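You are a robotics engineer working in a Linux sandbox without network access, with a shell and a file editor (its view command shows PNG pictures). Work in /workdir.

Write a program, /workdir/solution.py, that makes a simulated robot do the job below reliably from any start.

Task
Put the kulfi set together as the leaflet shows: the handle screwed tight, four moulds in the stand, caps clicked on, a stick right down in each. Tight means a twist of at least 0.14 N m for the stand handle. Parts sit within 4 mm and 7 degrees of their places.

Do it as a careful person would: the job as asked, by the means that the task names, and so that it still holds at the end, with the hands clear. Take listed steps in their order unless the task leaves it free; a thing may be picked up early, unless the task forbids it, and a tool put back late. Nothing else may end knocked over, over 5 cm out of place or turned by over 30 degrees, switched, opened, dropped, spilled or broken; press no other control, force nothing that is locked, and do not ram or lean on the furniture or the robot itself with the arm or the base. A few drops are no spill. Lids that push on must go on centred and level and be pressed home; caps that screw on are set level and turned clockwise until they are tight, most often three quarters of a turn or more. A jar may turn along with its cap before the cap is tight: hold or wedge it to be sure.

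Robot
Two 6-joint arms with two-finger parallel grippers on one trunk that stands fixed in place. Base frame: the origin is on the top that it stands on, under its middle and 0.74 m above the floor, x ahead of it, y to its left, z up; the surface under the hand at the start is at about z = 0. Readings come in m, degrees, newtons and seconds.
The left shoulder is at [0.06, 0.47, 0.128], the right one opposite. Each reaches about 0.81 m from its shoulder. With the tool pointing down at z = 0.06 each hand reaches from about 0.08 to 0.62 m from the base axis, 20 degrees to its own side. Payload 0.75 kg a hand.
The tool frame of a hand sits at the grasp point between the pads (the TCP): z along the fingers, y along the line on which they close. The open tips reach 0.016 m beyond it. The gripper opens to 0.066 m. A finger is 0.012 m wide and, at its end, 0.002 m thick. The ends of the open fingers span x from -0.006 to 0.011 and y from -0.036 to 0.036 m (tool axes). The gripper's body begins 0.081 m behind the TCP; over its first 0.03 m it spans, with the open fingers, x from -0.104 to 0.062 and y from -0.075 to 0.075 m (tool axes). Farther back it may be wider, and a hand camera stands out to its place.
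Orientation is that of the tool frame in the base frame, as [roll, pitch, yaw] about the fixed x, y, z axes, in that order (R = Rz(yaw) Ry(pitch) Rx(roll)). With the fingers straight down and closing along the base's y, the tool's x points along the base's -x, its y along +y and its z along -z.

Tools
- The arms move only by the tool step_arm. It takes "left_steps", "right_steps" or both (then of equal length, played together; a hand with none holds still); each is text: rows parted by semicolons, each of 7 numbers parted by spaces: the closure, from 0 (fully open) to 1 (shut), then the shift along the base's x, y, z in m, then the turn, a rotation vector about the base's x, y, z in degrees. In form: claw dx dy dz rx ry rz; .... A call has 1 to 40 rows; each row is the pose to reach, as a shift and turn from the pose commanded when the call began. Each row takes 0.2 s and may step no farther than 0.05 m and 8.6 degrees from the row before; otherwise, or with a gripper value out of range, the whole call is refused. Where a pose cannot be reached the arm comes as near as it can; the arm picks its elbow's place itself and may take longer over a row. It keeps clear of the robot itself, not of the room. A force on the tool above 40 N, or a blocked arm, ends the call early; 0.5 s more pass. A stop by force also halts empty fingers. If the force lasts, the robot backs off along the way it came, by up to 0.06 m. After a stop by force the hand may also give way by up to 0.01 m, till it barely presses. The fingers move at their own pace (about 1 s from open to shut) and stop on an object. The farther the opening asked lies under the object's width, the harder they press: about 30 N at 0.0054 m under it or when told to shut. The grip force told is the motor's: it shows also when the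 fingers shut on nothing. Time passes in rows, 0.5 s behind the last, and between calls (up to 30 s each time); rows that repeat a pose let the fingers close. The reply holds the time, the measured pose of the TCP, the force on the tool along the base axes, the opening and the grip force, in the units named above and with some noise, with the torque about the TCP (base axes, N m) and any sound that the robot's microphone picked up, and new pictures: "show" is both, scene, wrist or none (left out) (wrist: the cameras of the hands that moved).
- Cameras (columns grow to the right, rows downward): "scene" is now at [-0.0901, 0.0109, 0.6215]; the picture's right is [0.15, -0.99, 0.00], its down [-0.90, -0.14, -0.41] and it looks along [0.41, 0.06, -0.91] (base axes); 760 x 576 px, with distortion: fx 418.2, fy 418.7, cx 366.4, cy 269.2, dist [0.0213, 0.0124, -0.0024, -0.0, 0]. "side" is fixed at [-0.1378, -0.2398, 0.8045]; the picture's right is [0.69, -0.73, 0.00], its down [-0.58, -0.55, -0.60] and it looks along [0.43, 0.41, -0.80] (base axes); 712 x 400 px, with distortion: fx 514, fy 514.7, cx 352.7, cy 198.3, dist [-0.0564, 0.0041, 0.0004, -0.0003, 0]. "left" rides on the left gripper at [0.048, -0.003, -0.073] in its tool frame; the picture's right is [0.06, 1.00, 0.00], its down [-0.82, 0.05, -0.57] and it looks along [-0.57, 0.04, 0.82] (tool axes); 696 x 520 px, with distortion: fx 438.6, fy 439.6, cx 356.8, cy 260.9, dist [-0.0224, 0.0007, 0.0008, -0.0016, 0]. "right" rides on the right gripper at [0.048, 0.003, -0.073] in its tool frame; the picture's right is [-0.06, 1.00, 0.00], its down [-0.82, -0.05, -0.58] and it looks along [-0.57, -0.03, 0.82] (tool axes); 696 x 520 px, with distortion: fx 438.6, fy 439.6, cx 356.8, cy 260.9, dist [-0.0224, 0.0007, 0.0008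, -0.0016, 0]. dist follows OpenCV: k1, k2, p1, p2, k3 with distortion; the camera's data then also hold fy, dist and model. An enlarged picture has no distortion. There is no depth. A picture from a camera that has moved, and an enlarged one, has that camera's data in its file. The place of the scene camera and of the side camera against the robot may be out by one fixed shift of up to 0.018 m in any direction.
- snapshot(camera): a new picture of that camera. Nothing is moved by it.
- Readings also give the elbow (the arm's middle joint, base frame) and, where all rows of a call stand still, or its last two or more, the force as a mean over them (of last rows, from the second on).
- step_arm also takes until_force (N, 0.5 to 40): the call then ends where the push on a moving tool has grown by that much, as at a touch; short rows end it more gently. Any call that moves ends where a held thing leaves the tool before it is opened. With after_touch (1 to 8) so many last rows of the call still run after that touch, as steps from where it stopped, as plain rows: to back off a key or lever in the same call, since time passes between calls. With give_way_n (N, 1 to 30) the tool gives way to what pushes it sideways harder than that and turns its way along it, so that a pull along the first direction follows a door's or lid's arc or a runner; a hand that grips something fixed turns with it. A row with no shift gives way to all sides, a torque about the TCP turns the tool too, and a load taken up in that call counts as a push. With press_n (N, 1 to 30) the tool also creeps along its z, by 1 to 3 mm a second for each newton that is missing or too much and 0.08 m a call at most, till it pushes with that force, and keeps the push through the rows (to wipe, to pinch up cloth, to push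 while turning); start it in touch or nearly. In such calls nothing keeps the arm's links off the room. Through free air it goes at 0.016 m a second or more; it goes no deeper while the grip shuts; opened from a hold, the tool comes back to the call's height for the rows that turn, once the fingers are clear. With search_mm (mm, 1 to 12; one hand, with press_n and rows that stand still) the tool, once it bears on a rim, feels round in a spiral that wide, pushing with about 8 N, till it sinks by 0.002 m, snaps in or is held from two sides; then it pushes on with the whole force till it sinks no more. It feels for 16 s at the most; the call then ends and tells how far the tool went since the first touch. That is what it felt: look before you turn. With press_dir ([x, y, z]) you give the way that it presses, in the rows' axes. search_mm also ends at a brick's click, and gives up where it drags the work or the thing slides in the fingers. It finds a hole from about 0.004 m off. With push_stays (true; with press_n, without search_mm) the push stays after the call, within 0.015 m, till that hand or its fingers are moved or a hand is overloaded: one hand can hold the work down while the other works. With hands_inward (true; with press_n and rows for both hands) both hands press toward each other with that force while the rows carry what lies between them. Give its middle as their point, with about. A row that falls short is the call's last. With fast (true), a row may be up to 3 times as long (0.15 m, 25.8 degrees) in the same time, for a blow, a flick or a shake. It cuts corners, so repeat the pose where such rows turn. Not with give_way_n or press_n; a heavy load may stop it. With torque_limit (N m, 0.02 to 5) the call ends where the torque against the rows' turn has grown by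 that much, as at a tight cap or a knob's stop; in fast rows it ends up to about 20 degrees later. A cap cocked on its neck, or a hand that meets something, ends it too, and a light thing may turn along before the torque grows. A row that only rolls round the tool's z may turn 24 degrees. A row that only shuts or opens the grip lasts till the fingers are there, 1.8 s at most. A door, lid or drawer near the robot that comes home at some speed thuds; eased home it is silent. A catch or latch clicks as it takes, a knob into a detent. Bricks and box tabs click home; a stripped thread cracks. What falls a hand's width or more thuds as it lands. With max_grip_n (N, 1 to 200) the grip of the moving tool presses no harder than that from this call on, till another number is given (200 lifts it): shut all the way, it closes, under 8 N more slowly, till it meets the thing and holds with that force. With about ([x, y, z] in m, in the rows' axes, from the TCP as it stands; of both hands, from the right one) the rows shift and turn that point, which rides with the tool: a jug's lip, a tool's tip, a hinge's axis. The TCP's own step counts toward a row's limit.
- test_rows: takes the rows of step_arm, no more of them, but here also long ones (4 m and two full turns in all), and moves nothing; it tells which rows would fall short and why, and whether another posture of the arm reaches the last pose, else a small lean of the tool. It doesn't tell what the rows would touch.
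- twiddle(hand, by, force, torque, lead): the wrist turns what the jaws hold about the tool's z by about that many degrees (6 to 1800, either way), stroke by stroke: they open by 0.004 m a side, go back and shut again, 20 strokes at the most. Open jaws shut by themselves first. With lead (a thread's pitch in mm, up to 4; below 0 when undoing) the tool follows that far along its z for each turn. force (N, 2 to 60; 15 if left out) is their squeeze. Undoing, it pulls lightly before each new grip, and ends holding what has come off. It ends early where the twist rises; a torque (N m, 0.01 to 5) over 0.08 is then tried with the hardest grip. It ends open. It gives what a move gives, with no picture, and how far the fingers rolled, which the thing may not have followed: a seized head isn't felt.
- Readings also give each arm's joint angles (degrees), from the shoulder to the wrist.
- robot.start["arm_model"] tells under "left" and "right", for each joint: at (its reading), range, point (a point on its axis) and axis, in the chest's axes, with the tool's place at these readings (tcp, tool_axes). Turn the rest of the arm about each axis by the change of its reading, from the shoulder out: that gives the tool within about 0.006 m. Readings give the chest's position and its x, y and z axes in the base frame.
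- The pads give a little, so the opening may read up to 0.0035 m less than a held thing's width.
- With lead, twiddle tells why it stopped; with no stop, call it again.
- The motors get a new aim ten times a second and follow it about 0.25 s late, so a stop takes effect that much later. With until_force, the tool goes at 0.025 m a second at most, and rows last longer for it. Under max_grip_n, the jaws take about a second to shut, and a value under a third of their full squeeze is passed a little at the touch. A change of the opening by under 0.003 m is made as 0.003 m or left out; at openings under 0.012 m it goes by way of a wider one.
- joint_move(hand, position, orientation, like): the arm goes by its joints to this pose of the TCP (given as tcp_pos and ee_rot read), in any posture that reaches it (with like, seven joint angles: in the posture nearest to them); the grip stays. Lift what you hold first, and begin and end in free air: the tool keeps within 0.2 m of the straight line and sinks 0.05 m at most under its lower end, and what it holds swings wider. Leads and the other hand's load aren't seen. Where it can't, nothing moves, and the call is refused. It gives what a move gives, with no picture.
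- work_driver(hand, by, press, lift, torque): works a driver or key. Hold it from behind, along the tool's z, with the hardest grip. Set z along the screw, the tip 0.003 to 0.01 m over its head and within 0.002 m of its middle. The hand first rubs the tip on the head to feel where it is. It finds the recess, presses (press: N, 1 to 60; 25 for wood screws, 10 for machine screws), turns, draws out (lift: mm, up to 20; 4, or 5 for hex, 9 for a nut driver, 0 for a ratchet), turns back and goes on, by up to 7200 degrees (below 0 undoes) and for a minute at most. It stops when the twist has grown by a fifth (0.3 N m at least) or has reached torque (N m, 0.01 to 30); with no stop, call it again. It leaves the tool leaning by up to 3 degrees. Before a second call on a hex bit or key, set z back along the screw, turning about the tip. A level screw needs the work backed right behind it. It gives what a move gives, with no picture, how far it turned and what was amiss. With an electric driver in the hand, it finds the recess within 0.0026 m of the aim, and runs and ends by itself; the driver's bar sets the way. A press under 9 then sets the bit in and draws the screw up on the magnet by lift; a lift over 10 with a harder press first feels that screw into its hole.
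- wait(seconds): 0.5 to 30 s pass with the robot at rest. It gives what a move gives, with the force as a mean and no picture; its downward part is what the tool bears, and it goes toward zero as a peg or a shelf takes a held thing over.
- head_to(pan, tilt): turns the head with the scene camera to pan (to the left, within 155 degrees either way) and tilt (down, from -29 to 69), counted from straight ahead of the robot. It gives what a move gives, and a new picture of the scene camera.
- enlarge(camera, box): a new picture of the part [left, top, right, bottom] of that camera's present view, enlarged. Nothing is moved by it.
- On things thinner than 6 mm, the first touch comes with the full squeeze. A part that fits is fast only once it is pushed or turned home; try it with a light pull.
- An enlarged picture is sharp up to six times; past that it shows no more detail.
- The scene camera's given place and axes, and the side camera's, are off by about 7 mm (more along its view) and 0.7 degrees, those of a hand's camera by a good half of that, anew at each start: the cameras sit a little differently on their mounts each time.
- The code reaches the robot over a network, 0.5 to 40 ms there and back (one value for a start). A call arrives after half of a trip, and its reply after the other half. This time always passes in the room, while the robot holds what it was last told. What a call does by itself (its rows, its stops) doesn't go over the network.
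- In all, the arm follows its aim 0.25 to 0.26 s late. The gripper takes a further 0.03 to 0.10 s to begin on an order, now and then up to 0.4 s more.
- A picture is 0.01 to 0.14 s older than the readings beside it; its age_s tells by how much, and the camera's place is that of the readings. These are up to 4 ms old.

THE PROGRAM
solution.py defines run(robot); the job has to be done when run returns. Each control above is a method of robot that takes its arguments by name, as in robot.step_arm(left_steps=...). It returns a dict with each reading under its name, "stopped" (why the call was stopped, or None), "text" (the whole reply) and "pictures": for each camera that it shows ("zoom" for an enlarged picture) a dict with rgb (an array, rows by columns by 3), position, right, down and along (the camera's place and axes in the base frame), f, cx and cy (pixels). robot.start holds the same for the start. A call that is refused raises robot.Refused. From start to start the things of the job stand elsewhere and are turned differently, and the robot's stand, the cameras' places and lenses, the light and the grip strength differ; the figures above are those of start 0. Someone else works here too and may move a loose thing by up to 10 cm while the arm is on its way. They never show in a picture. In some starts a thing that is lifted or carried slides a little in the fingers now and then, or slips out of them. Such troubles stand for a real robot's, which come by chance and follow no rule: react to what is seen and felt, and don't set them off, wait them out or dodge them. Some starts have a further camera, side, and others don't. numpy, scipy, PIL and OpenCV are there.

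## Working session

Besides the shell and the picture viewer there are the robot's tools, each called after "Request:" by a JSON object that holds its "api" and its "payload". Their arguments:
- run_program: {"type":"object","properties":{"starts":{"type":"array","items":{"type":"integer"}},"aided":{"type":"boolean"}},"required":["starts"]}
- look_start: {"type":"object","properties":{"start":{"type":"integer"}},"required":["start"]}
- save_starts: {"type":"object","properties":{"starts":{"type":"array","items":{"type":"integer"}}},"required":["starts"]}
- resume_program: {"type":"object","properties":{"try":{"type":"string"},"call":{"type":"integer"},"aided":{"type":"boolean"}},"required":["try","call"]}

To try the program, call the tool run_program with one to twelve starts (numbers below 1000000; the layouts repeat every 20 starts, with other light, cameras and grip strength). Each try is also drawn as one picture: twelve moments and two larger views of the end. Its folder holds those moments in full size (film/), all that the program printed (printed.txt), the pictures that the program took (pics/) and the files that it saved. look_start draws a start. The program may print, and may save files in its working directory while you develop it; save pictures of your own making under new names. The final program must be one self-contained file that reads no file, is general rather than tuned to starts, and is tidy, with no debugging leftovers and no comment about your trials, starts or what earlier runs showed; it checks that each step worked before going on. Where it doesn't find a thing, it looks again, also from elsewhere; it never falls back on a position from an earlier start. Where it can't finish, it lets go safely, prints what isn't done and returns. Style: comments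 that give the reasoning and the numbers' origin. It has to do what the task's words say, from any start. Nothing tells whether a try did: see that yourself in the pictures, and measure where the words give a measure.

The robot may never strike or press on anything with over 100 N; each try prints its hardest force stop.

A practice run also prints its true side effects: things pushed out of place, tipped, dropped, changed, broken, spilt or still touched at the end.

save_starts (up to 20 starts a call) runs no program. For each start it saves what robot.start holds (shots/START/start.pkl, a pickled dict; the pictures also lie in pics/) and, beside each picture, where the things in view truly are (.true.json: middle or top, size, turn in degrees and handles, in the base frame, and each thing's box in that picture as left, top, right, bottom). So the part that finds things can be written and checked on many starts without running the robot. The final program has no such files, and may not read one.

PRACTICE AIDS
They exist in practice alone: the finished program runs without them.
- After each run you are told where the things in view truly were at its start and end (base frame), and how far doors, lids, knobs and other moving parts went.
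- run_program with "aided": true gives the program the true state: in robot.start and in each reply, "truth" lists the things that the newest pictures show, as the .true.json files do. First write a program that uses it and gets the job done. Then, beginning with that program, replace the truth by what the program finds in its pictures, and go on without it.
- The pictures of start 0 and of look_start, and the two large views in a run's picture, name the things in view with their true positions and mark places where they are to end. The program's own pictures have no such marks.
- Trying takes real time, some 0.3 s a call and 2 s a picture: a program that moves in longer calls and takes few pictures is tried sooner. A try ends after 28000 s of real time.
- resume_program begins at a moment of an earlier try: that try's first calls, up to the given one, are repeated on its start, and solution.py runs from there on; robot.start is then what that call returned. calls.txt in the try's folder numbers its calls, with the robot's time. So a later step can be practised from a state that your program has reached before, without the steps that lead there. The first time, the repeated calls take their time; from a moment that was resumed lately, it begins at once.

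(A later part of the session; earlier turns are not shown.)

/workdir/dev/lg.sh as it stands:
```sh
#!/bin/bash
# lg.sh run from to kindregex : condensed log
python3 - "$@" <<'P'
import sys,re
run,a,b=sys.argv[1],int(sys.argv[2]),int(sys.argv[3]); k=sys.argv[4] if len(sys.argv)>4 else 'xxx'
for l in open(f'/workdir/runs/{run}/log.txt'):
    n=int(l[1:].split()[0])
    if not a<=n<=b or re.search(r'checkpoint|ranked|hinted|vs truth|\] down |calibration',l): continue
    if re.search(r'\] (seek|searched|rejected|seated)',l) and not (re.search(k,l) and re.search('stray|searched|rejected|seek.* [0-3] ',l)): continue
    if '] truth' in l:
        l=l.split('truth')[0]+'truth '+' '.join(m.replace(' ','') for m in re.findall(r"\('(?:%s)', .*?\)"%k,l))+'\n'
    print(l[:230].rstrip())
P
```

Request:
{"api": "run_program", "payload": {"starts": [283,291,295,299,281,285,282,286], "aided": true}}

```text
start 283: the program ran to its end; ended at 1413 s after 829 calls; force stops 2, the hardest at 60 N; side effects: none; picture: runs/035_start283/film.png
truly, at the start (base frame, m): kulfi stand middle [0.301, 0.069, 0.032], turned -103.0 degrees; kulfi mould middle [0.246, 0.325, 0.03], turned -90.0 degrees; kulfi stick middle [0.215, -0.23, 0.072], turned -90.0 degrees; kulfi mould middle [0.246, 0.245, 0.03], turned -90.0 degrees; kulfi stick middle [0.26, -0.232, 0.072], turned -90.0 degrees; kulfi mould middle [0.374, 0.325, 0.03], turned -90.0 degrees; kulfi stick middle [0.303, -0.23, 0.072], turned -90.0 degrees; kulfi mould middle [0.374, 0.245, 0.03], turned -90.0 degrees; kulfi stick middle [0.35, -0.23, 0.072], turned -90.0 degrees; mould cap middle [0.217, -0.095, 0.015], turned -90.0 degrees; mould cap middle [0.279, -0.15, 0.015], turned -90.0 degrees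; mould cap middle [0.341, -0.095, 0.015], turned -90.0 degrees; mould cap middle [0.403, -0.15, 0.015], turned -90.0 degrees; stand handle middle [0.408, -0.23, 0.065], turned -90.0 degrees; cap tray middle [0.31, -0.165, 0.018], turned -90.0 degrees; kulfi leaflet middle [0.574, -0.088, 0.133], turned -91.0 degrees
truly, at the end (base frame, m): kulfi stand middle [0.301, 0.07, 0.032], turned -129.0 degrees; kulfi mould middle [0.296, 0.12, 0.048], turned 161.0 degrees; kulfi stick middle [0.25, 0.065, 0.075], turned -120.0 degrees; kulfi mould middle [0.25, 0.066, 0.048], turned -107.0 degrees; kulfi stick middle [0.306, 0.02, 0.076], turned -90.0 degrees; kulfi mould middle [0.352, 0.076, 0.048], turned 150.0 degrees; kulfi stick middle [0.296, 0.12, 0.076], turned 1.0 degrees; kulfi mould middle [0.306, 0.02, 0.048], turned -48.0 degrees; kulfi stick middle [0.353, 0.075, 0.076], turned -41.0 degrees; mould cap middle [0.296, 0.12, 0.093], turned -150.0 degrees; mould cap middle [0.306, 0.02, 0.093], turned 21.0 degrees; mould cap middle [0.352, 0.076, 0.093], turned 179.0 degrees; mould cap middle [0.25, 0.066, 0.093], turned -37.0 degrees; stand handle middle [0.301, 0.07, 0.115], turned -64.0 degrees; mould tray middle [0.31, 0.285, 0.013], turned -90.0 degrees; cap tray middle [0.309, -0.164, 0.018], turned -90.0 degrees
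Looking again: drill.
Looking again: drill.
Looking again: drill.
Looking again: the fingers closed to 14 mm on the stick.
Looking again: the fingers closed to 12 mm on the stick.

start 291: the program ran to its end; ended at 1328 s after 813 calls; force stops 4, the hardest at 45 N; side effects: none; picture: runs/035_start291/film.png
truly, at the start (base frame, m): kulfi stand middle [0.36, -0.056, 0.032], turned -90.0 degrees; kulfi mould middle [0.292, 0.217, 0.03], turned -95.0 degrees; kulfi stick middle [0.265, -0.33, 0.072], turned -90.0 degrees; kulfi mould middle [0.285, 0.137, 0.03], turned -95.0 degrees; kulfi stick middle [0.31, -0.332, 0.072], turned -90.0 degrees; kulfi mould middle [0.42, 0.206, 0.03], turned -95.0 degrees; kulfi stick middle [0.353, -0.33, 0.072], turned -90.0 degrees; kulfi mould middle [0.412, 0.126, 0.03], turned -95.0 degrees; kulfi stick middle [0.4, -0.33, 0.072], turned -90.0 degrees; mould cap middle [0.267, -0.195, 0.015], turned -90.0 degrees; mould cap middle [0.329, -0.25, 0.015], turned -90.0 degrees; mould cap middle [0.391, -0.195, 0.015], turned -90.0 degrees; mould cap middle [0.453, -0.25, 0.015], turned -90.0 degrees; stand handle middle [0.458, -0.33, 0.065], turned -90.0 degrees; mould tray middle [0.352, 0.171, 0.013], turned -95.0 degrees; cap tray middle [0.36, -0.265, 0.018], turned -90.0 degrees
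truly, at the end (base frame, m): kulfi stand middle [0.358, -0.057, 0.032], turned -103.0 degrees; kulfi mould middle [0.331, -0.014, 0.048], turned -115.0 degrees; kulfi stick middle [0.331, -0.015, 0.076], turned -31.0 degrees; kulfi mould middle [0.401, -0.03, 0.048], turned 175.0 degrees; kulfi stick middle [0.385, -0.1, 0.076], turned -83.0 degrees; kulfi mould middle [0.315, -0.085, 0.048], turned -112.0 degrees; kulfi stick middle [0.401, -0.03, 0.076], turned 5.0 degrees; kulfi mould middle [0.385, -0.099, 0.048], turned 44.0 degrees; kulfi stick middle [0.315, -0.085, 0.076], turned 71.0 degrees; mould cap middle [0.401, -0.03, 0.093], turned -144.0 degrees; mould cap middle [0.331, -0.014, 0.094], turned -53.0 degrees; mould cap middle [0.385, -0.099, 0.093], turned -128.0 degrees; mould cap middle [0.315, -0.085, 0.093], turned -33.0 degrees; stand handle middle [0.358, -0.057, 0.115], turned 60.0 degrees; roti cloth middle [0.206, 0.681, 0.013], its own corners [[0.13, 0.686, 0.001], [0.206, 0.728, 0.001], [0.332, 0.732, 0.001], [0.219, 0.631, 0.001]], 30% lying open; cap tray middle [0.378, -0.262, 0.018], turned -91.0 degrees
Looking again: drill.
Looking again: drill.
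Looking again: drill.
Looking again: the fingers are blocked on their way to the stick.
Looking again: the fingers are blocked on their way to the stick.
Looking again: the fingers are blocked on their way to the stick.
Looking again: the fingers are blocked on their way to the stick.
Looking again: the right arm was stopped: stopped in row 2 (right hand): the force on the tool passed its limit at 45 N (the readings are from after the stop); the commanded pose is now the measured one.

start 295: the program ran to its end; ended at 1432 s after 826 calls; force stops 0; side effects: none; picture: runs/035_start295/film.png
truly, at the start (base frame, m): kulfi stand middle [0.3, 0.064, 0.032], turned -77.0 degrees; kulfi mould middle [0.246, 0.325, 0.03], turned -90.0 degrees; kulfi stick middle [0.215, -0.23, 0.072], turned -90.0 degrees; kulfi mould middle [0.246, 0.245, 0.03], turned -90.0 degrees; kulfi stick middle [0.26, -0.232, 0.072], turned -90.0 degrees; kulfi mould middle [0.374, 0.325, 0.03], turned -90.0 degrees; kulfi stick middle [0.303, -0.23, 0.072], turned -90.0 degrees; kulfi mould middle [0.374, 0.245, 0.03], turned -90.0 degrees; kulfi stick middle [0.35, -0.23, 0.072], turned -90.0 degrees; mould cap middle [0.217, -0.095, 0.015], turned -90.0 degrees; mould cap middle [0.279, -0.15, 0.015], turned -90.0 degrees; mould cap middle [0.341, -0.095, 0.015], turned -90.0 degrees; mould cap middle [0.403, -0.15, 0.015], turned -90.0 degrees; stand handle middle [0.408, -0.23, 0.065], turned -90.0 degrees; cap tray middle [0.31, -0.165, 0.018], turned -90.0 degrees; mould tray middle [0.31, 0.285, 0.013], turned -90.0 degrees
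truly, at the end (base frame, m): kulfi stand middle [0.301, 0.064, 0.032], turned -100.0 degrees; kulfi mould middle [0.258, 0.035, 0.048], turned -109.0 degrees; kulfi stick middle [0.271, 0.106, 0.076], turned -173.0 degrees; kulfi mould middle [0.271, 0.107, 0.048], turned -102.0 degrees; kulfi stick middle [0.342, 0.095, 0.076], turned 24.0 degrees; kulfi mould middle [0.342, 0.095, 0.048], turned 141.0 degrees; kulfi stick middle [0.258, 0.035, 0.076], turned -78.0 degrees; kulfi mould middle [0.329, 0.022, 0.048], turned 24.0 degrees; kulfi stick middle [0.33, 0.022, 0.076], turned -83.0 degrees; mould cap middle [0.342, 0.095, 0.093], turned -167.0 degrees; mould cap middle [0.329, 0.022, 0.093], turned 38.0 degrees; mould cap middle [0.258, 0.035, 0.093], turned -172.0 degrees; mould cap middle [0.271, 0.107, 0.093], turned -57.0 degrees; stand handle middle [0.301, 0.064, 0.115], turned 170.0 degrees; mould tray middle [0.31, 0.285, 0.013], turned -90.0 degrees; roti cloth middle [0.156, 0.781, 0.013], its own corners [[0.08, 0.786, 0.001], [0.156, 0.828, 0.001], [0.282, 0.832, 0.001], [0.169, 0.731, 0.001]], 30% lying open
Looking again: drill.
Looking again: drill.
Looking again: the stick is not where it was.
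Looking again: drill.
Looking again: the fingers are blocked on their way to the stick.
Looking again: the fingers are blocked on their way to the stick.
Looking again: the fingers are blocked on their way to the stick.

start 299: the program ran to its end; ended at 1938 s after 1045 calls; force stops 0; side effects: none; picture: runs/035_start299/film.png
truly, at the start (base frame, m): kulfi stand middle [0.302, 0.073, 0.032], turned -94.0 degrees; kulfi mould middle [0.246, 0.325, 0.03], turned -90.0 degrees; kulfi stick middle [0.215, -0.23, 0.072], turned -90.0 degrees; kulfi mould middle [0.246, 0.245, 0.03], turned -90.0 degrees; kulfi stick middle [0.26, -0.232, 0.072], turned -90.0 degrees; kulfi mould middle [0.374, 0.325, 0.03], turned -90.0 degrees; kulfi stick middle [0.303, -0.23, 0.072], turned -90.0 degrees; kulfi mould middle [0.374, 0.245, 0.03], turned -90.0 degrees; kulfi stick middle [0.35, -0.23, 0.072], turned -90.0 degrees; mould cap middle [0.217, -0.095, 0.015], turned -90.0 degrees; mould cap middle [0.279, -0.15, 0.015], turned -90.0 degrees; mould cap middle [0.341, -0.095, 0.015], turned -90.0 degrees; mould cap middle [0.403, -0.15, 0.015], turned -90.0 degrees; stand handle middle [0.408, -0.23, 0.065], turned -90.0 degrees; cap tray middle [0.31, -0.165, 0.018], turned -90.0 degrees; mould tray middle [0.31, 0.285, 0.013], turned -90.0 degrees
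truly, at the end (base frame, m): kulfi stand middle [0.301, 0.073, 0.032], turned -122.0 degrees; kulfi mould middle [0.252, 0.061, 0.048], turned -103.0 degrees; kulfi stick middle [0.252, 0.061, 0.076], turned -114.0 degrees; kulfi mould middle [0.352, 0.086, 0.048], turned 148.0 degrees; kulfi stick middle [0.313, 0.023, 0.076], turned -111.0 degrees; kulfi mould middle [0.289, 0.122, 0.048], turned -108.0 degrees; kulfi stick middle [0.243, -0.14, 0.006], turned -22.0 degrees; kulfi mould middle [0.313, 0.023, 0.048], turned -2.0 degrees; kulfi stick middle [0.314, -0.324, 0.002], turned 79.0 degrees; mould cap middle [0.289, 0.122, 0.093], turned -152.0 degrees; mould cap middle [0.313, 0.023, 0.093], turned 20.0 degrees; mould cap middle [0.352, 0.086, 0.093], turned -161.0 degrees; mould cap middle [0.252, 0.061, 0.093], turned -42.0 degrees; stand handle middle [0.301, 0.073, 0.115], turned -131.0 degrees; mould tray middle [0.31, 0.285, 0.013], turned -90.0 degrees; roti cloth middle [0.156, 0.781, 0.013], its own corners [[0.08, 0.786, 0.001], [0.156, 0.828, 0.001], [0.282, 0.832, 0.001], [0.169, 0.731, 0.001]], 30% lying open
Looking again: drill.
Looking again: drill.
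Looking again: drill.
Looking again: the fingers are blocked on their way to the stick.
Looking again: the fingers are blocked on their way to the stick.
Looking again: the fingers are blocked on their way to the stick.
Looking again: the fingers are blocked on their way to the stick.
Looking again: the fingers are blocked on their way to the stick.
Looking again: the fingers are blocked on their way to the stick.
Looking again: the fingers are blocked on their way to the stick.
Looking again: the fingers are blocked on their way to the stick.
Looking again: the fingers are blocked on their way to the stick.
Looking again: the fingers are blocked on their way to the stick.
Looking again: the fingers are blocked on their way to the stick.
Not done: 2 x stick

start 281: the program ran to its end; ended at 1058 s after 657 calls; force stops 0; side effects: none; picture: runs/035_start281/film.png
truly, at the start (base frame, m): kulfi stand middle [0.315, 0.189, 0.032], turned -89.0 degrees; kulfi mould middle [0.246, 0.425, 0.03], turned -90.0 degrees; kulfi stick middle [0.212, -0.13, 0.072], turned -89.0 degrees; kulfi mould middle [0.246, 0.345, 0.03], turned -90.0 degrees; kulfi stick middle [0.256, -0.131, 0.072], turned -89.0 degrees; kulfi mould middle [0.374, 0.425, 0.03], turned -90.0 degrees; kulfi stick middle [0.3, -0.129, 0.072], turned -89.0 degrees; kulfi mould middle [0.374, 0.345, 0.03], turned -90.0 degrees; kulfi stick middle [0.347, -0.128, 0.072], turned -89.0 degrees; mould cap middle [0.212, 0.005, 0.015], turned -89.0 degrees; mould cap middle [0.275, -0.049, 0.015], turned -89.0 degrees; mould cap middle [0.336, 0.006, 0.015], turned -89.0 degrees; mould cap middle [0.399, -0.048, 0.015], turned -89.0 degrees; stand handle middle [0.405, -0.128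, 0.065], turned -89.0 degrees; cap tray middle [0.306, -0.064, 0.018], turned -89.0 degrees; mould tray middle [0.31, 0.385, 0.013], turned -90.0 degrees
truly, at the end (base frame, m): kulfi stand middle [0.317, 0.191, 0.032], turned -111.0 degrees; kulfi mould middle [0.363, 0.212, 0.048], turned 159.0 degrees; kulfi stick middle [0.27, 0.171, 0.076], turned 29.0 degrees; kulfi mould middle [0.296, 0.237, 0.048], turned 157.0 degrees; kulfi stick middle [0.296, 0.238, 0.075], turned -131.0 degrees; kulfi mould middle [0.271, 0.17, 0.048], turned -94.0 degrees; kulfi stick middle [0.363, 0.213, 0.076], turned -140.0 degrees; kulfi mould middle [0.337, 0.145, 0.048], turned -34.0 degrees; kulfi stick middle [0.337, 0.145, 0.076], turned -84.0 degrees; mould cap middle [0.363, 0.212, 0.093], turned -81.0 degrees; mould cap middle [0.296, 0.237, 0.093], turned -139.0 degrees; mould cap middle [0.271, 0.17, 0.093], turned 22.0 degrees; mould cap middle [0.337, 0.145, 0.093], turned 11.0 degrees; stand handle middle [0.317, 0.191, 0.115], turned -122.0 degrees; mould tray middle [0.31, 0.385, 0.013], turned -90.0 degrees
Looking again: drill.
Looking again: drill.
Looking again: drill.

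start 285: the program ran to its end; ended at 1093 s after 505 calls; force stops 0; side effects: none; picture: runs/035_start285/film.png
truly, at the start (base frame, m): kulfi stand middle [0.358, 0.186, 0.032], turned -89.0 degrees; kulfi mould middle [0.296, 0.425, 0.03], turned -90.0 degrees; kulfi stick middle [0.265, -0.13, 0.072], turned -90.0 degrees; kulfi mould middle [0.296, 0.345, 0.03], turned -90.0 degrees; kulfi stick middle [0.31, -0.132, 0.072], turned -90.0 degrees; kulfi mould middle [0.424, 0.425, 0.03], turned -90.0 degrees; kulfi stick middle [0.353, -0.13, 0.072], turned -90.0 degrees; kulfi mould middle [0.424, 0.345, 0.03], turned -90.0 degrees; kulfi stick middle [0.4, -0.13, 0.072], turned -90.0 degrees; mould cap middle [0.267, 0.005, 0.015], turned -90.0 degrees; mould cap middle [0.329, -0.05, 0.015], turned -90.0 degrees; mould cap middle [0.391, 0.005, 0.015], turned -90.0 degrees; mould cap middle [0.453, -0.05, 0.015], turned -90.0 degrees; stand handle middle [0.458, -0.13, 0.065], turned -90.0 degrees; cap tray middle [0.36, -0.065, 0.018], turned -90.0 degrees; mould tray middle [0.36, 0.385, 0.013], turned -90.0 degrees
truly, at the end (base frame, m): kulfi stand middle [0.356, 0.186, 0.032], turned -102.0 degrees; kulfi mould middle [0.399, 0.215, 0.048], turned 169.0 degrees; kulfi stick middle [0.265, -0.13, 0.072], turned -90.0 degrees; kulfi mould middle [0.233, 0.224, 0.016], turned -106.0 degrees; kulfi stick middle [0.309, -0.132, 0.072], turned -90.0 degrees; kulfi mould middle [0.091, 0.327, 0.016], turned -151.0 degrees; kulfi stick middle [0.353, -0.13, 0.072], turned -90.0 degrees; kulfi mould middle [0.424, 0.345, 0.03], turned -90.0 degrees; kulfi stick middle [0.4, -0.13, 0.072], turned -90.0 degrees; mould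 cap middle [0.267, 0.005, 0.015], turned -90.0 degrees; mould cap middle [0.329, -0.05, 0.015], turned -90.0 degrees; mould cap middle [0.391, 0.005, 0.015], turned -90.0 degrees; mould cap middle [0.453, -0.05, 0.015], turned -90.0 degrees; stand handle middle [0.356, 0.186, 0.115], turned -32.0 degrees; mould tray middle [0.36, 0.385, 0.013], turned -90.0 degrees
Looking again: the handle sits askew.
Looking again: drill.
Looking again: drill.
Looking again: the left arm finds no free way.
Looking again: drill.
Looking again: the left arm finds no free way.
Looking again: the left arm finds no free way.
Looking again: the left arm finds no free way.
Looking again: the left arm finds no free way.
Looking again: the left arm finds no free way.
Looking again: the left arm finds no free way.
Looking again: the left arm finds no free way.
Looking again: the left arm finds no free way.
Not done: 3 x mould, 4 x cap, 4 x stick

start 282: the program ran to its end; ended at 1110 s after 686 calls; force stops 0; side effects: none; picture: runs/035_start282/film.png
truly, at the start (base frame, m): kulfi stand middle [0.355, -0.046, 0.032], turned -87.0 degrees; kulfi mould middle [0.296, 0.225, 0.03], turned -90.0 degrees; kulfi stick middle [0.265, -0.33, 0.072], turned -90.0 degrees; kulfi mould middle [0.296, 0.145, 0.03], turned -90.0 degrees; kulfi stick middle [0.309, -0.332, 0.072], turned -90.0 degrees; kulfi mould middle [0.424, 0.225, 0.03], turned -90.0 degrees; kulfi stick middle [0.353, -0.33, 0.072], turned -90.0 degrees; kulfi mould middle [0.424, 0.145, 0.03], turned -90.0 degrees; kulfi stick middle [0.4, -0.33, 0.072], turned -90.0 degrees; mould cap middle [0.267, -0.195, 0.015], turned -90.0 degrees; mould cap middle [0.329, -0.25, 0.015], turned -90.0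 degrees; mould cap middle [0.391, -0.195, 0.015], turned -90.0 degrees; mould cap middle [0.453, -0.25, 0.015], turned -90.0 degrees; stand handle middle [0.458, -0.33, 0.065], turned -90.0 degrees; cap tray middle [0.36, -0.265, 0.018], turned -90.0 degrees; mould tray middle [0.36, 0.185, 0.013], turned -90.0 degrees
truly, at the end (base frame, m): kulfi stand middle [0.355, -0.047, 0.032], turned -109.0 degrees; kulfi mould middle [0.332, -0.001, 0.048], turned -110.0 degrees; kulfi stick middle [0.4, -0.026, 0.076], turned -89.0 degrees; kulfi mould middle [0.4, -0.025, 0.048], turned 153.0 degrees; kulfi stick middle [0.332, -0.001, 0.076], turned -160.0 degrees; kulfi mould middle [0.309, -0.069, 0.048], turned -118.0 degrees; kulfi stick middle [0.31, -0.07, 0.076], turned -170.0 degrees; kulfi mould middle [0.377, -0.093, 0.048], turned 9.0 degrees; kulfi stick middle [0.377, -0.093, 0.076], turned -75.0 degrees; mould cap middle [0.4, -0.025, 0.093], turned -151.0 degrees; mould cap middle [0.332, -0.001, 0.093], turned -59.0 degrees; mould cap middle [0.309, -0.069, 0.093], turned 158.0 degrees; mould cap middle [0.377, -0.093, 0.093], turned -9.0 degrees; stand handle middle [0.355, -0.047, 0.115], turned 41.0 degrees; roti cloth middle [0.206, 0.681, 0.013], its own corners [[0.13, 0.686, 0.001], [0.206, 0.728, 0.001], [0.332, 0.732, 0.001], [0.219, 0.63, 0.001]], 30% lying open; cap tray middle [0.359, -0.265, 0.018], turned -90.0 degrees
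Looking again: drill.
Looking again: drill.
Looking again: drill.

start 286: the program ran to its end; ended at 1192 s after 707 calls; force stops 0; side effects: none; picture: runs/035_start286/film.png
truly, at the start (base frame, m): kulfi stand middle [0.32, 0.051, 0.032], turned -96.0 degrees; kulfi mould middle [0.246, 0.325, 0.03], turned -90.0 degrees; kulfi stick middle [0.215, -0.23, 0.072], turned -90.0 degrees; kulfi mould middle [0.246, 0.245, 0.03], turned -90.0 degrees; kulfi stick middle [0.259, -0.232, 0.072], turned -90.0 degrees; kulfi mould middle [0.374, 0.325, 0.03], turned -90.0 degrees; kulfi stick middle [0.303, -0.23, 0.072], turned -90.0 degrees; kulfi mould middle [0.374, 0.245, 0.03], turned -90.0 degrees; kulfi stick middle [0.35, -0.23, 0.072], turned -90.0 degrees; mould cap middle [0.217, -0.095, 0.015], turned -90.0 degrees; mould cap middle [0.279, -0.15, 0.015], turned -90.0 degrees; mould cap middle [0.341, -0.095, 0.015], turned -90.0 degrees; mould cap middle [0.403, -0.15, 0.015], turned -90.0 degrees; stand handle middle [0.408, -0.23, 0.065], turned -90.0 degrees; cap tray middle [0.31, -0.165, 0.018], turned -90.0 degrees; mould tray middle [0.31, 0.285, 0.013], turned -90.0 degrees
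truly, at the end (base frame, m): kulfi stand middle [0.32, 0.065, 0.032], turned -113.0 degrees; kulfi mould middle [0.3, 0.113, 0.051], turned 161.0 degrees; kulfi stick middle [0.215, -0.23, 0.072], turned -90.0 degrees; kulfi mould middle [0.339, 0.017, 0.051], turned 6.0 degrees; kulfi stick middle [0.26, -0.232, 0.072], turned -90.0 degrees; kulfi mould middle [0.272, 0.048, 0.052], turned -115.0 degrees; kulfi stick middle [0.303, -0.23, 0.072], turned -90.0 degrees; kulfi mould middle [0.367, 0.084, 0.051], turned 170.0 degrees; kulfi stick middle [0.35, -0.23, 0.072], turned -90.0 degrees; mould cap middle [0.303, 0.097, 0.093], turned -142.0 degrees; mould cap middle [0.337, 0.035, 0.093], turned 42.0 degrees; mould cap middle [0.129, 0.113, 0.024], turned -61.0 degrees; mould cap middle [0.283, 0.032, 0.092], turned -26.0 degrees; stand handle middle [0.32, 0.065, 0.115], turned -128.0 degrees; mould tray middle [0.31, 0.285, 0.013], turned -90.0 degrees; roti cloth middle [0.156, 0.781, 0.013], its own corners [[0.08, 0.786, 0.001], [0.156, 0.828, 0.001], [0.282, 0.832, 0.001], [0.169, 0.73, 0.001]], 30% lying open
Looking again: drill.
Looking again: drill.
Looking again: drill.
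Looking again: the mould is not where it was.
Looking again: the stand is not to be seen.
Looking again: the stand is not to be seen.
Looking again: the stand is not to be seen.
Looking again: the stand is not to be seen.
Looking again: the stand is not to be seen.
Looking again: the stand is not to be seen.
Looking again: the stand is not to be seen.
Looking again: the stand is not to be seen.
Looking again: the stand is not to be seen.
Looking again: the stand is not to be seen.
Not done: 1 x mould, 1 x cap, 4 x stick
```

```bash
cd /workdir; bash dev/lg.sh 035_start299 640 800 "stick" | cut -c1-200 | head -40; grep -h "passed its limit" runs/035_start2{83,91}/detail.txt | cut -c1-260
```

```text
[641 1116s] sight stick 0.82 [-0.3  0.8  0.1]mm [ 0.  -0.1 -0. ]deg
[644 1121s] gripped stick 0.0037 [-0.4  0.9 -0.6]mm [ 0.4  0.4 -0.1]deg
[646 1122s] in hand stick 0.83 [ 0.2 -0.6 -0.6]mm [ 0.2  0.3 -0.2]deg 0.0037
[648 1127s] in hand stick 0.81 [0.  0.3 0. ]mm [-0.1  0.   0.1]deg 0.0037
[649 1127s] cap by head 0.8 [-0.5 -0.4  0. ]mm [ 0.1 -0.2  0. ]deg
[649 1127s] stick by head 0.84 [-0.3 -1.2 -0.1]mm [-0.  0. -0.]deg
[660 1142s] landed [-0.1 -1.4 -0.4]mm [-0.4 -0.4  0.1]deg
[663 1146s] sight stick 0.78 [-0.   2.2  0.8]mm [-0.3  0.2 -0.1]deg
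[663 1146s] placed [ 0.8 -0.   0.4]mm [ -0.5  -0.2 -21. ]deg
[663 1146s] PLAN stick 4.9 (225.2,-208.6,5.5) z(18.8,54.1,-0.00) left 90 0
[668 1166s] sight stick 0.61 [-0.6  0.1 -0.1]mm [ 0.5 -0.2  0.1]deg
[670 1168s] sight stick 0.61 [ 1.2  1.6 -0.9]mm [-2.2  0.9 -1.1]deg
[673 1172s] TROUBLE the fingers are blocked on their way to the stick
[674 1172s] truth ('stick',[252,61,76],2,-114.0) ('stick',[313,23,76],3,-111.0) ('stick',[238,-145,6],90,-20.0) ('stick',[314,-324,2],90,79.0)
[683 1184s] seek stick (391.7,-336.7,0.3) z(-56.4,10.4,-0.00) None stray
[683 1184s] seek stick (224.1,-206.9,5.2) z(20.1,53.6,-0.04) None stray
[690 1199s] examined stick 0.79 (391.7,-336.7,0.3) z(-56.4,10.4,-0.00) (258.6,-312.1,0.5) z(56.3,-10.4,-0.01) [ 0.3249 -0.3244 -0.0001]
[691 1199s] truth ('stick',[252,61,76],2,-114.0) ('stick',[313,23,76],3,-111.0) ('stick',[238,-143,6],90,-20.0) ('stick',[314,-324,2],90,79.0)
[697 1217s] examined stick 0.79 (224.1,-206.9,5.2) z(20.1,53.6,-0.04) (269.4,-80.3,4.8) z(-18.9,-54.1,0.00) [ 0.2471 -0.144   0.0049]
[698 1217s] truth ('stick',[252,61,76],2,-114.0) ('stick',[313,23,76],3,-111.0) ('stick',[238,-143,6],90,-20.0) ('stick',[314,-324,2],90,79.0)
[698 1217s] PLAN stick 4.9 (224.7,-207.7,4.9) z(18.9,54.1,-0.00) left 90 0
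[703 1238s] sight stick 0.59 [ 0.1  0.6 -0.1]mm [ 0.5 -0.2  0.1]deg
[705 1240s] sight stick 0.51 [ 1.3  2.9 -1.4]mm [-2.1  0.9 -1.2]deg
[710 1246s] TROUBLE the fingers are blocked on their way to the stick
[711 1246s] truth ('stick',[252,61,76],2,-114.0) ('stick',[313,23,76],3,-111.0) ('stick',[239,-144,6],90,-20.0) ('stick',[314,-324,2],90,79.0)
[720 1257s] seek stick (224.6,-206.7,4.6) z(19.9,53.7,-0.03) None stray
[720 1257s] seek stick (258.9,-312.3,0.1) z(56.3,-10.4,0.00) None stray
[727 1276s] examined stick 0.81 (224.6,-206.7,4.6) z(19.9,53.7,-0.03) (224.9,-207.5,4.5) z(18.8,54.1,0.00) [ 0.247  -0.1438  0.0046]
[728 1276s] truth ('stick',[252,61,76],2,-114.0) ('stick',[313,23,76],3,-111.0) ('stick',[238,-143,6],90,-20.0) ('stick',[314,-324,2],90,79.0)
[735 1300s] examined stick 0.79 (258.9,-312.3,0.1) z(56.3,-10.4,0.00) (258.5,-312.3,0.2) z(56.3,-10.4,-0.00) [ 0.3249 -0.3245  0.0002]
[736 1300s] truth ('stick',[252,61,76],2,-114.0) ('stick',[313,23,76],3,-111.0) ('stick',[238,-143,6],90,-20.0) ('stick',[314,-324,2],90,79.0)
[736 1300s] PLAN stick 4.9 (224.9,-207.5,4.5) z(18.8,54.1,0.00) left 90 0
[741 1322s] sight stick 0.62 [1.  0.2 0.1]mm [ 0.3 -0.1  0.5]deg
[743 1324s] sight stick 0.61 [-0.4  1.3 -0.7]mm [-2.   0.9 -1.7]deg
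[746 1328s] TROUBLE the fingers are blocked on their way to the stick
[747 1328s] truth ('stick',[252,61,76],2,-114.0) ('stick',[313,23,76],3,-111.0) ('stick',[239,-146,6],90,-20.0) ('stick',[314,-324,2],90,79.0)
[756 1339s] seek stick (225.4,-208.1,4.8) z(20.0,53.6,-0.03) None stray
[756 1339s] seek stick (258.9,-312.3,0.1) z(56.4,-10.3,0.00) None stray
[763 1359s] examined stick 0.79 (225.4,-208.1,4.8) z(20.0,53.6,-0.03) (225.6,-208.9,5.2) z(19.0,54.1,-0.00) [ 0.248  -0.1452  0.0049]
[764 1359s] truth ('stick',[252,61,76],2,-114.0) ('stick',[313,23,76],3,-111.0) ('stick',[239,-145,6],90,-20.0) ('stick',[314,-324,2],90,79.0)
694 1178.9 step_arm {'left_steps': 3} stopped in row 1 (left hand): the force on the tool passed its limit at 60 N (the readings are from after the stop); the commanded pose is now the measured one [0.3782, 0.4523, 0.0179] [-0.7, -1.3, 0.3] [0.12, -0.17, 0.1] 
733 1251.7 step_arm {'left_steps': 3} stopped in row 1 (left hand): the force on the tool passed its limit at 50 N (the readings are from after the stop); the commanded pose is now the measured one [0.3769, 0.4492, 0.0176] [3.9, -0.6, 0.0] [0.06, -0.07, 0.15] 
643 1042.9 step_arm {'right_steps': 3} stopped in row 3 (right hand): the force on the tool passed its limit at 43 N (the readings are from after the stop); the commanded pose is now the measured one [0.2397, -0.2714, 0.0245] [0.2, -2.1, 3.4] [0.11, 0.12, 0.09
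706 1147.9 step_arm {'right_steps': 3} stopped in row 3 (right hand): the force on the tool passed its limit at 45 N (the readings are from after the stop); the commanded pose is now the measured one [0.2459, -0.2679, 0.0233] [-1.9, -2.0, 5.7] [0.11, 0.09, 0.0
732 1194.9 step_arm {'right_steps': 3} stopped in row 3 (right hand): the force on the tool passed its limit at 41 N (the readings are from after the stop); the commanded pose is now the measured one [0.2512, -0.2678, 0.0233] [-2.0, -1.9, 5.4] [0.11, 0.1, 0.12
759 1242.9 step_arm {'right_steps': 2} stopped in row 2 (right hand): the force on the tool passed its limit at 45 N (the readings are from after the stop); the commanded pose is now the measured one [0.2515, -0.2679, 0.0234] [-1.2, -2.2, 3.9] [0.21, 0.02, -0.
```

```bash
cd /workdir && ls && ls runs && df -h . | tail -1 && wc -l src/*
```

```text
dev
m.png
m0.png
m1.png
mont.py
pics
runs
shots
solution.py
solution_024.py
src
src_v1
src_v2
src_v3
src_v4
src_v5
src_v6
start0
024_start212
024_start214
024_start215
024_start216
024_start217
024_start219
026_start240
026_start241
026_start242
026_start243
026_start244
026_start245
026_start246
026_start247
027_start137
027_start139
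027_start250
027_start251
027_start252
027_start253
027_start255
027_start257
031_start260
031_start262
031_start263
031_start264
031_start267
031_start268
031_start269
031_start271
034_start273
034_start275
034_start278
034_start279
034_start283
034_start287
034_start288
034_start291
035_start281
035_start282
035_start283
035_start285
035_start286
035_start291
035_start295
035_start299
/dev/vda        252G   31G   51G  38% /
   546 src/p1_base.py
   334 src/p2_arm.py
   217 src/p3_room.py
   149 src/p4_sense.py
   125 src/p5_find.py
   277 src/p6_cell.py
   252 src/p7_hands.py
   333 src/p8_job.py
  2233 total
```

```bash
cd /workdir && cat src/p7*
```

```text
# ---------------------------------------------------------------------------------------------
# Taking hold of parts and setting them down
# ---------------------------------------------------------------------------------------------

class Grip:
    """A hold across a part's axis at this height (mm), the fingers leaning by `tilt` from that axis.

    `pad` is the spot between the pads that is put on the axis. The hand looks before it grips, and
    withdraws afterwards, from `back` mm away.
    """

    def __init__(self, height, tilt, width, play=16, pad=(4.3, 0, 9), back=70):
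        self.pad = np.array(pad) * MM
        self.in_hand = shift(self.pad) @ inv(pose(hand_axes(0, tilt * DEG), height * MM * Z))
        self.width, self.opening = width * MM, min((width + play) * MM, OPEN)
        self.back = shift(-back * MM * Z)
        self.axial = tilt == 0
        self.by_tips = pad[2] > 12
        self.spoilt = False     # set on a hold that is no good for putting the part into its seat

    def tool(self, T, near):
        """The tool's pose for a part at T. The part is round: of all sides, the one nearest to `near`."""
        R = (inv(T) @ near @ self.in_hand)[:3, :3]
        return T @ spin(np.arctan2(R[1, 0] - R[0, 1], R[0, 0] + R[1, 1])) @ inv(self.in_hand)


# Straight down on the knob, on the wrist's own axis, so that rolling the hand turns the handle.
KNOB = Grip(111, 0, 27.4, pad=(0, 0, 0), back=35)
# Grips with steep tilts serve to right a part that has fallen over.
GRIPS = {'handle': [KNOB, Grip(111, 20, 27.4), Grip(111, 45, 27.4), Grip(80, 60, 10), Grip(70, 90, 10)],
         'mould': [Grip(72, 30, 39), Grip(72, 45, 39), Grip(62, 60, 37), Grip(62, 75, 37), Grip(50, 90, 34),
                   Grip(44, 135, 33)],
         'cap': [Grip(12.3, tilt, 47.6, play=13) for tilt in (20, 35, 50)]
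         + [Grip(7, tilt, 47.6, play=13) for tilt in (-135, 142)],
         'stick': [Grip(120, tilt, 5) for tilt in (45, 60, 75)]
         + [Grip(height, tilt, 5, play=11, pad=(x, 0, z)) for height, tilt, x, z in (
             (118, 90, 4.3, 13), (118, 65, 2, 14), (90, 90, 4.3, 13), (67, 90, 4.3, 13))]}
# The fingertips' lower corners on a cap's top, one each side of its boss.
PRESSES = [Grip(14, tilt, 27, play=0, pad=(9.3, 0, 15), back=50) for tilt in (15, 30, 45)]
RING_GRIPS = [Grip(48, tilt, 44.6) for tilt in (20, 40)]
LIFT = 45 * MM                  # frees a stick from its hole, 32 mm deep, and a mould from its cradle


def way_up(T):
    """A part that leans a little may be stuck in something, and comes out along its axis."""
    return T[:3, 2] * np.sign(T[2, 2]) if 0.8 < abs(T[2, 2]) < 0.995 else Z


class Hands(Cell):
    def stance(self, arm, T, grip, lift=LIFT, spare=()):
        """The best side from which to hold a part at T, to lift or lower it: the cost and the tool's pose."""
        # The very fingertips are meant to touch down. They pick up what lies right on something,
        # where a stick's axis is 2.5 mm high even if it is seen lower.
        touch = 2.5 * MM * grip.by_tips
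        if grip in GRIPS['stick'] and grip.by_tips and lift == LIFT:
            height = self.room.distance(place(T @ inv(grip.in_hand), [grip.pad]), spare)[0]
            if height > 6 * MM:
                return np.inf, None
            touch += max(2.5 * MM - height, 0)
        # A part that lies is taken from above, or nearly so.
        spins = np.arange(0, 360, 10) if abs(T[2, 2]) > 0.6 else np.array([0, -10, 10, -20, 20, -40, 40])
        spins = spins * DEG + (0 if stands_up(T) else heading_of(-T[2, :3]) - heading_of(grip.in_hand[2, :3]))

        def cost(tool):
            lowest = lifted(tool, touch)
            rate = self.room.rate(arm, [tool @ grip.back, lowest, shift(lift * way_up(T)) @ tool], grip.opening, spare)
            if rate == np.inf or grip.width > 11 * MM:
                return rate
            if stands_up(T):
                return rate + self.poor_view(arm, T, tool, lift)
            # Beside something thin there is room for a tray's rim between the fingers.
            closing = (self.room.gaps(arm, arm.reach(lowest), opening, spare, now=False).min()
                       for opening in np.linspace(grip.width + 3 * MM, grip.opening, 2, endpoint=False))
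            return rate if min(closing) > -0.5 * MM else np.inf

        tools = [T @ spin(angle) @ inv(grip.in_hand) for angle in spins]
        return min(((cost(tool), tool) for tool in tools), key=first)

    def poor_view(self, arm, T, tool, lift):
        """The cost of other sticks in line with this one, and of hiding a lifted stick's tip from the head."""
        in_line = sum(abs(place(inv(tool), stick.centre())[1]) < 15 * MM for stick in self.room.all('stick')
                      if not stick.arm and 25 * MM < np.linalg.norm(stick.T[:3, 3] - T[:3, 3]) < 0.11)
        if lift == LIFT:
            return 1.5 * in_line
        centres, radii = arm.balls(arm.reach(lifted(tool, lift)), 0)
        tip, eye = lifted(T, lift)[:3, 3], self.head.whole.T[:3, 3]
        ray = tip + np.outer(np.arange(30, 330, 8) * MM, unit(eye - tip))
        # The handle hides a little of the stick, the hand all of it.
        free = np.array([self.room.distance(ray).min(), (cdist(ray, centres[0]) - radii).min()])
        return 0.5 * in_line + np.clip(1 - free / (12 * MM), 0, 1) @ (8, 20)

    def sight(self, arm, part, turns=(0,)):
        """A resting part's pose as this hand's camera sees it."""
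        view, others = arm.look(), self.room.besides(part)
        trust = belief(6 * MM, 2 * MM, 2 * DEG, 8 * DEG, pivot=part.centre() - part.T[:3, 3])
        slid = search(view, part.shape, [part.T @ spin(turn * DEG) for turn in turns], 50, others)
        T, share, _ = max((fit([view], part.shape, T, trust, others=others, blurs=(8, 6, 4, 3, 2, 1.5, 1))
                           for T in [part.T] + slid[:2]), key=evidence)
        note('sight', part.kind, round(share, 2), gs(part.T, T))
        if share < 0.5:
            part.seat = None
            raise self.doubt(part, f'the {part.kind} is not where it was')
        return T

    def approach(self, arm, part, grip):
        """Brings the open fingers up to a grip, looking on the way; returns the tool's pose for it."""
        arm.jaws(grip.opening)
        for _ in range(3):
            cost, tool = self.stance(arm, part.T, grip, spare=[part])
            if cost == np.inf:
                break
            self.go(arm, arm.reach(tool @ grip.back))
            for back in (grip.back, shift(-22 * MM * Z)):
                if back is not grip.back:
                    arm.way_out = tool @ grip.back
                    arm.glide(tool @ back)
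                was = part.centre()
                part.T = self.sight(arm, part)
                tool = grip.tool(part.T, tool)
                if np.linalg.norm(part.centre() - was) > 8 * MM:
                    self.withdraw(arm)
                    break
            else:
                arm.glide(tool @ shift(-10 * MM * Z), 0.03)
                arm.settle(tool @ shift(-10 * MM * Z), grip.pad)
                return tool
        raise self.doubt(part, f'the {arm.side} hand cannot get at the {part.kind}')

    def withdraw(self, arm):
        way_out, arm.way_out = arm.way_out, None
        if way_out is not None:
            arm.glide(way_out)

    def close_in(self, arm, tool, grip, part):
        """Goes the last bit to a grip and shuts the fingers on it."""
        arm.glide(tool, 0.02)
        if grip.by_tips:
            # Something this thin is only caught if the fingertips bear on what it lies on as they shut.
            arm.press(7, tool)
        else:
            arm.settle(tool, grip.pad, 1.5 * MM)
        if np.linalg.norm(place(tool, grip.pad) - place(arm.tool(), grip.pad)) > (8 if grip.by_tips else 6) * MM:
            raise self.doubt(part, f'the fingers are blocked on their way to the {part.kind}')
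        arm.jaws(0)
        note('gripped', part.kind, arm.opening(), gs(tool, arm.tool()))
        # The pads give, so the opening may read up to 3.5 mm less than the width.
        if not max(grip.width - 5 * MM, 1.2 * MM) < arm.opening() < grip.width + 3 * MM:
            closed_to = arm.opening()
            arm.jaws(grip.opening)
            raise self.doubt(part, f'the fingers closed to {closed_to / MM:.0f} mm on the {part.kind}')

    def take(self, arm, part, grip):
        self.close_in(arm, self.approach(arm, part, grip), grip, part)
        arm.held, part.arm, part.grip, part.seat = part, arm, copy.copy(grip), None
        # The pads have drawn the part, or the hand, onto their middle plane.
        T = inv(arm.tool()) @ part.T
        on_axis = T[:3, 3] + (grip.pad - T[:3, 3]) @ T[:3, 2] * T[:3, 2]
        part.grip.in_hand = (shift(on_axis * (1, 0, 1)) @ pose(swing(T[:3, 2], T[:3, 2] * (1, 0, 1)))
                             @ shift(-on_axis) @ T)
        gripped = arm.tool()
        for height in (LIFT, 75 * MM, 105 * MM):    # out of the stand it is a longer way
            arm.way_out = shift(height * way_up(part.T)) @ gripped
            self.withdraw(arm)
            if self.room.distance(place(arm.tool() @ part.grip.in_hand, part.shape.skin)).min() > 2 * MM:
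                break
        self.inspect(arm)
        if part.grip.spoilt:
            arm.glide(gripped, 0.03)
            self.let_go(arm)
            raise Trouble(f'the {part.kind} cannot be made out in the fingers')

    def holds(self, arm):
        return arm.held is not None and arm.opening() > 0.25 * arm.held.grip.width

    def inspect(self, arm):
        """Measures how the part lies in the hand, for it may have slid."""
        part, tool = arm.held, arm.tool()
        if not self.holds(arm):
            raise Trouble(f'the {part.kind} has slipped from the fingers')
        view, expected, pad = arm.look(), tool @ part.grip.in_hand, place(tool, part.grip.pad)
        # Between flat pads a part can only slide in their plane and turn about their normal.
        trust = belief(3 * MM, 0.7 * MM, 1 * DEG, 5 * DEG, tool[:3, [2, 0, 1]], pad - expected[:3, 3])
        fits = [fit([view], part.shape, expected, trust, blurs=(*wide, 3, 2, 1.5))[:2] for wide in ((), (12, 8, 6, 4))]
        # If it is not plainly there, it is sought near by, and then as far off as the pads can hold it.
        for enough, drops, turns in ((0.68, (-14, -7, 0, 7), (-14, 0, 14)),
                                     (0.58, range(-28, 15, 7), range(-70, 71, 14))):
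            if max(fits, key=second)[1] < enough:
                slid = [shift(drop * MM * expected[:3, 2]) @ expected for drop in drops]
                slid = [turned_about(pad, turn * DEG * tool[:3, 1]) @ T for T in slid for turn in turns]
                tried = [fit([view], part.shape, T, trust, blurs=(8, 6, 4, 3, 2, 1.5)) for T in slid]
                fits += [(T, share - 0.05) for T, share, _ in tried]
        T, share = max(fits, key=second)
        note('in hand', part.kind, round(share, 2), gs(part.grip.in_hand, inv(tool) @ T), arm.opening())
        part.grip.spoilt |= share < 0.45
        part.T = expected if share < 0.45 else T
        part.grip.in_hand = inv(tool) @ part.T

    def carry(self, arm, goal, hover):
        """Takes the held part to this height above its goal."""
        cost, tool = self.stance(arm, goal, arm.held.grip, hover)
        if cost == np.inf:
            raise Trouble(f'the {arm.held.kind} lies badly in the fingers')
        self.go(arm, arm.reach(lifted(tool, hover)))

    def lower(self, arm, goal, entry, axis=Z):
        """Lowers the held part from `entry` above its goal till it bears; False if it is stopped short.

        The arm is soft, so a stage of 16 mm can't press with more than about 10 N.
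        """
        grip = arm.held.grip
        tool, foot = grip.tool(goal, arm.tool()), grip.in_hand[:3, 3]
        arm.glide(shift(entry * axis) @ tool, 0.03)
        arm.settle(shift(entry * axis) @ tool, foot)
        for height in np.linspace(entry, 3 * MM, int(entry / (16 * MM)) + 2)[1:]:
            arm.glide(shift(height * axis) @ tool, 0.02)
            note('down', round(height / MM), gs(shift(height * axis) @ tool, arm.tool()))
            if place(arm.tool(), foot)[2] - goal[2, 3] > height + 8 * MM:
                return False
        arm.press(8, shift(3 * MM * axis) @ tool)
        arm.relax()
        note('landed', gs(tool, arm.tool()))
        return place(arm.tool(), foot)[2] - goal[2, 3] < 6.7 * MM

    def let_go(self, arm):
        part, grip = arm.held, arm.held.grip
        part.T = arm.tool() @ grip.in_hand
        arm.held = part.arm = part.grip = None
        arm.way_out = arm.tool() @ grip.back
        arm.jaws(grip.opening)
        self.withdraw(arm)

    def set_down(self, arm, goal):
        """Puts the held part on the bare table, to be taken up by another grip or the other hand."""
        part = arm.held
        self.carry(arm, goal, LIFT)
        arm.way_out = arm.tool()
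        self.inspect(arm)
        self.lower(arm, goal, 14 * MM)
        self.let_go(arm)
        part.T = self.sight(arm, part)

    def put_aside(self, arm):
        """Frees a hand whatever its hold: if the fingers are in the way, it lets go just above the table."""
        rests = self.room.rests(arm.held.kind)
        for height in np.arange(0, 33, 8) * MM:
            cost, goal = min(((self.stance(arm, lifted(T, height), arm.held.grip)[0], lifted(T, height))
                              for T in rests), key=first)
            if cost < np.inf:
                return self.set_down(arm, goal)
        raise Trouble(f'there is nowhere to put the {arm.held.kind} down')
```

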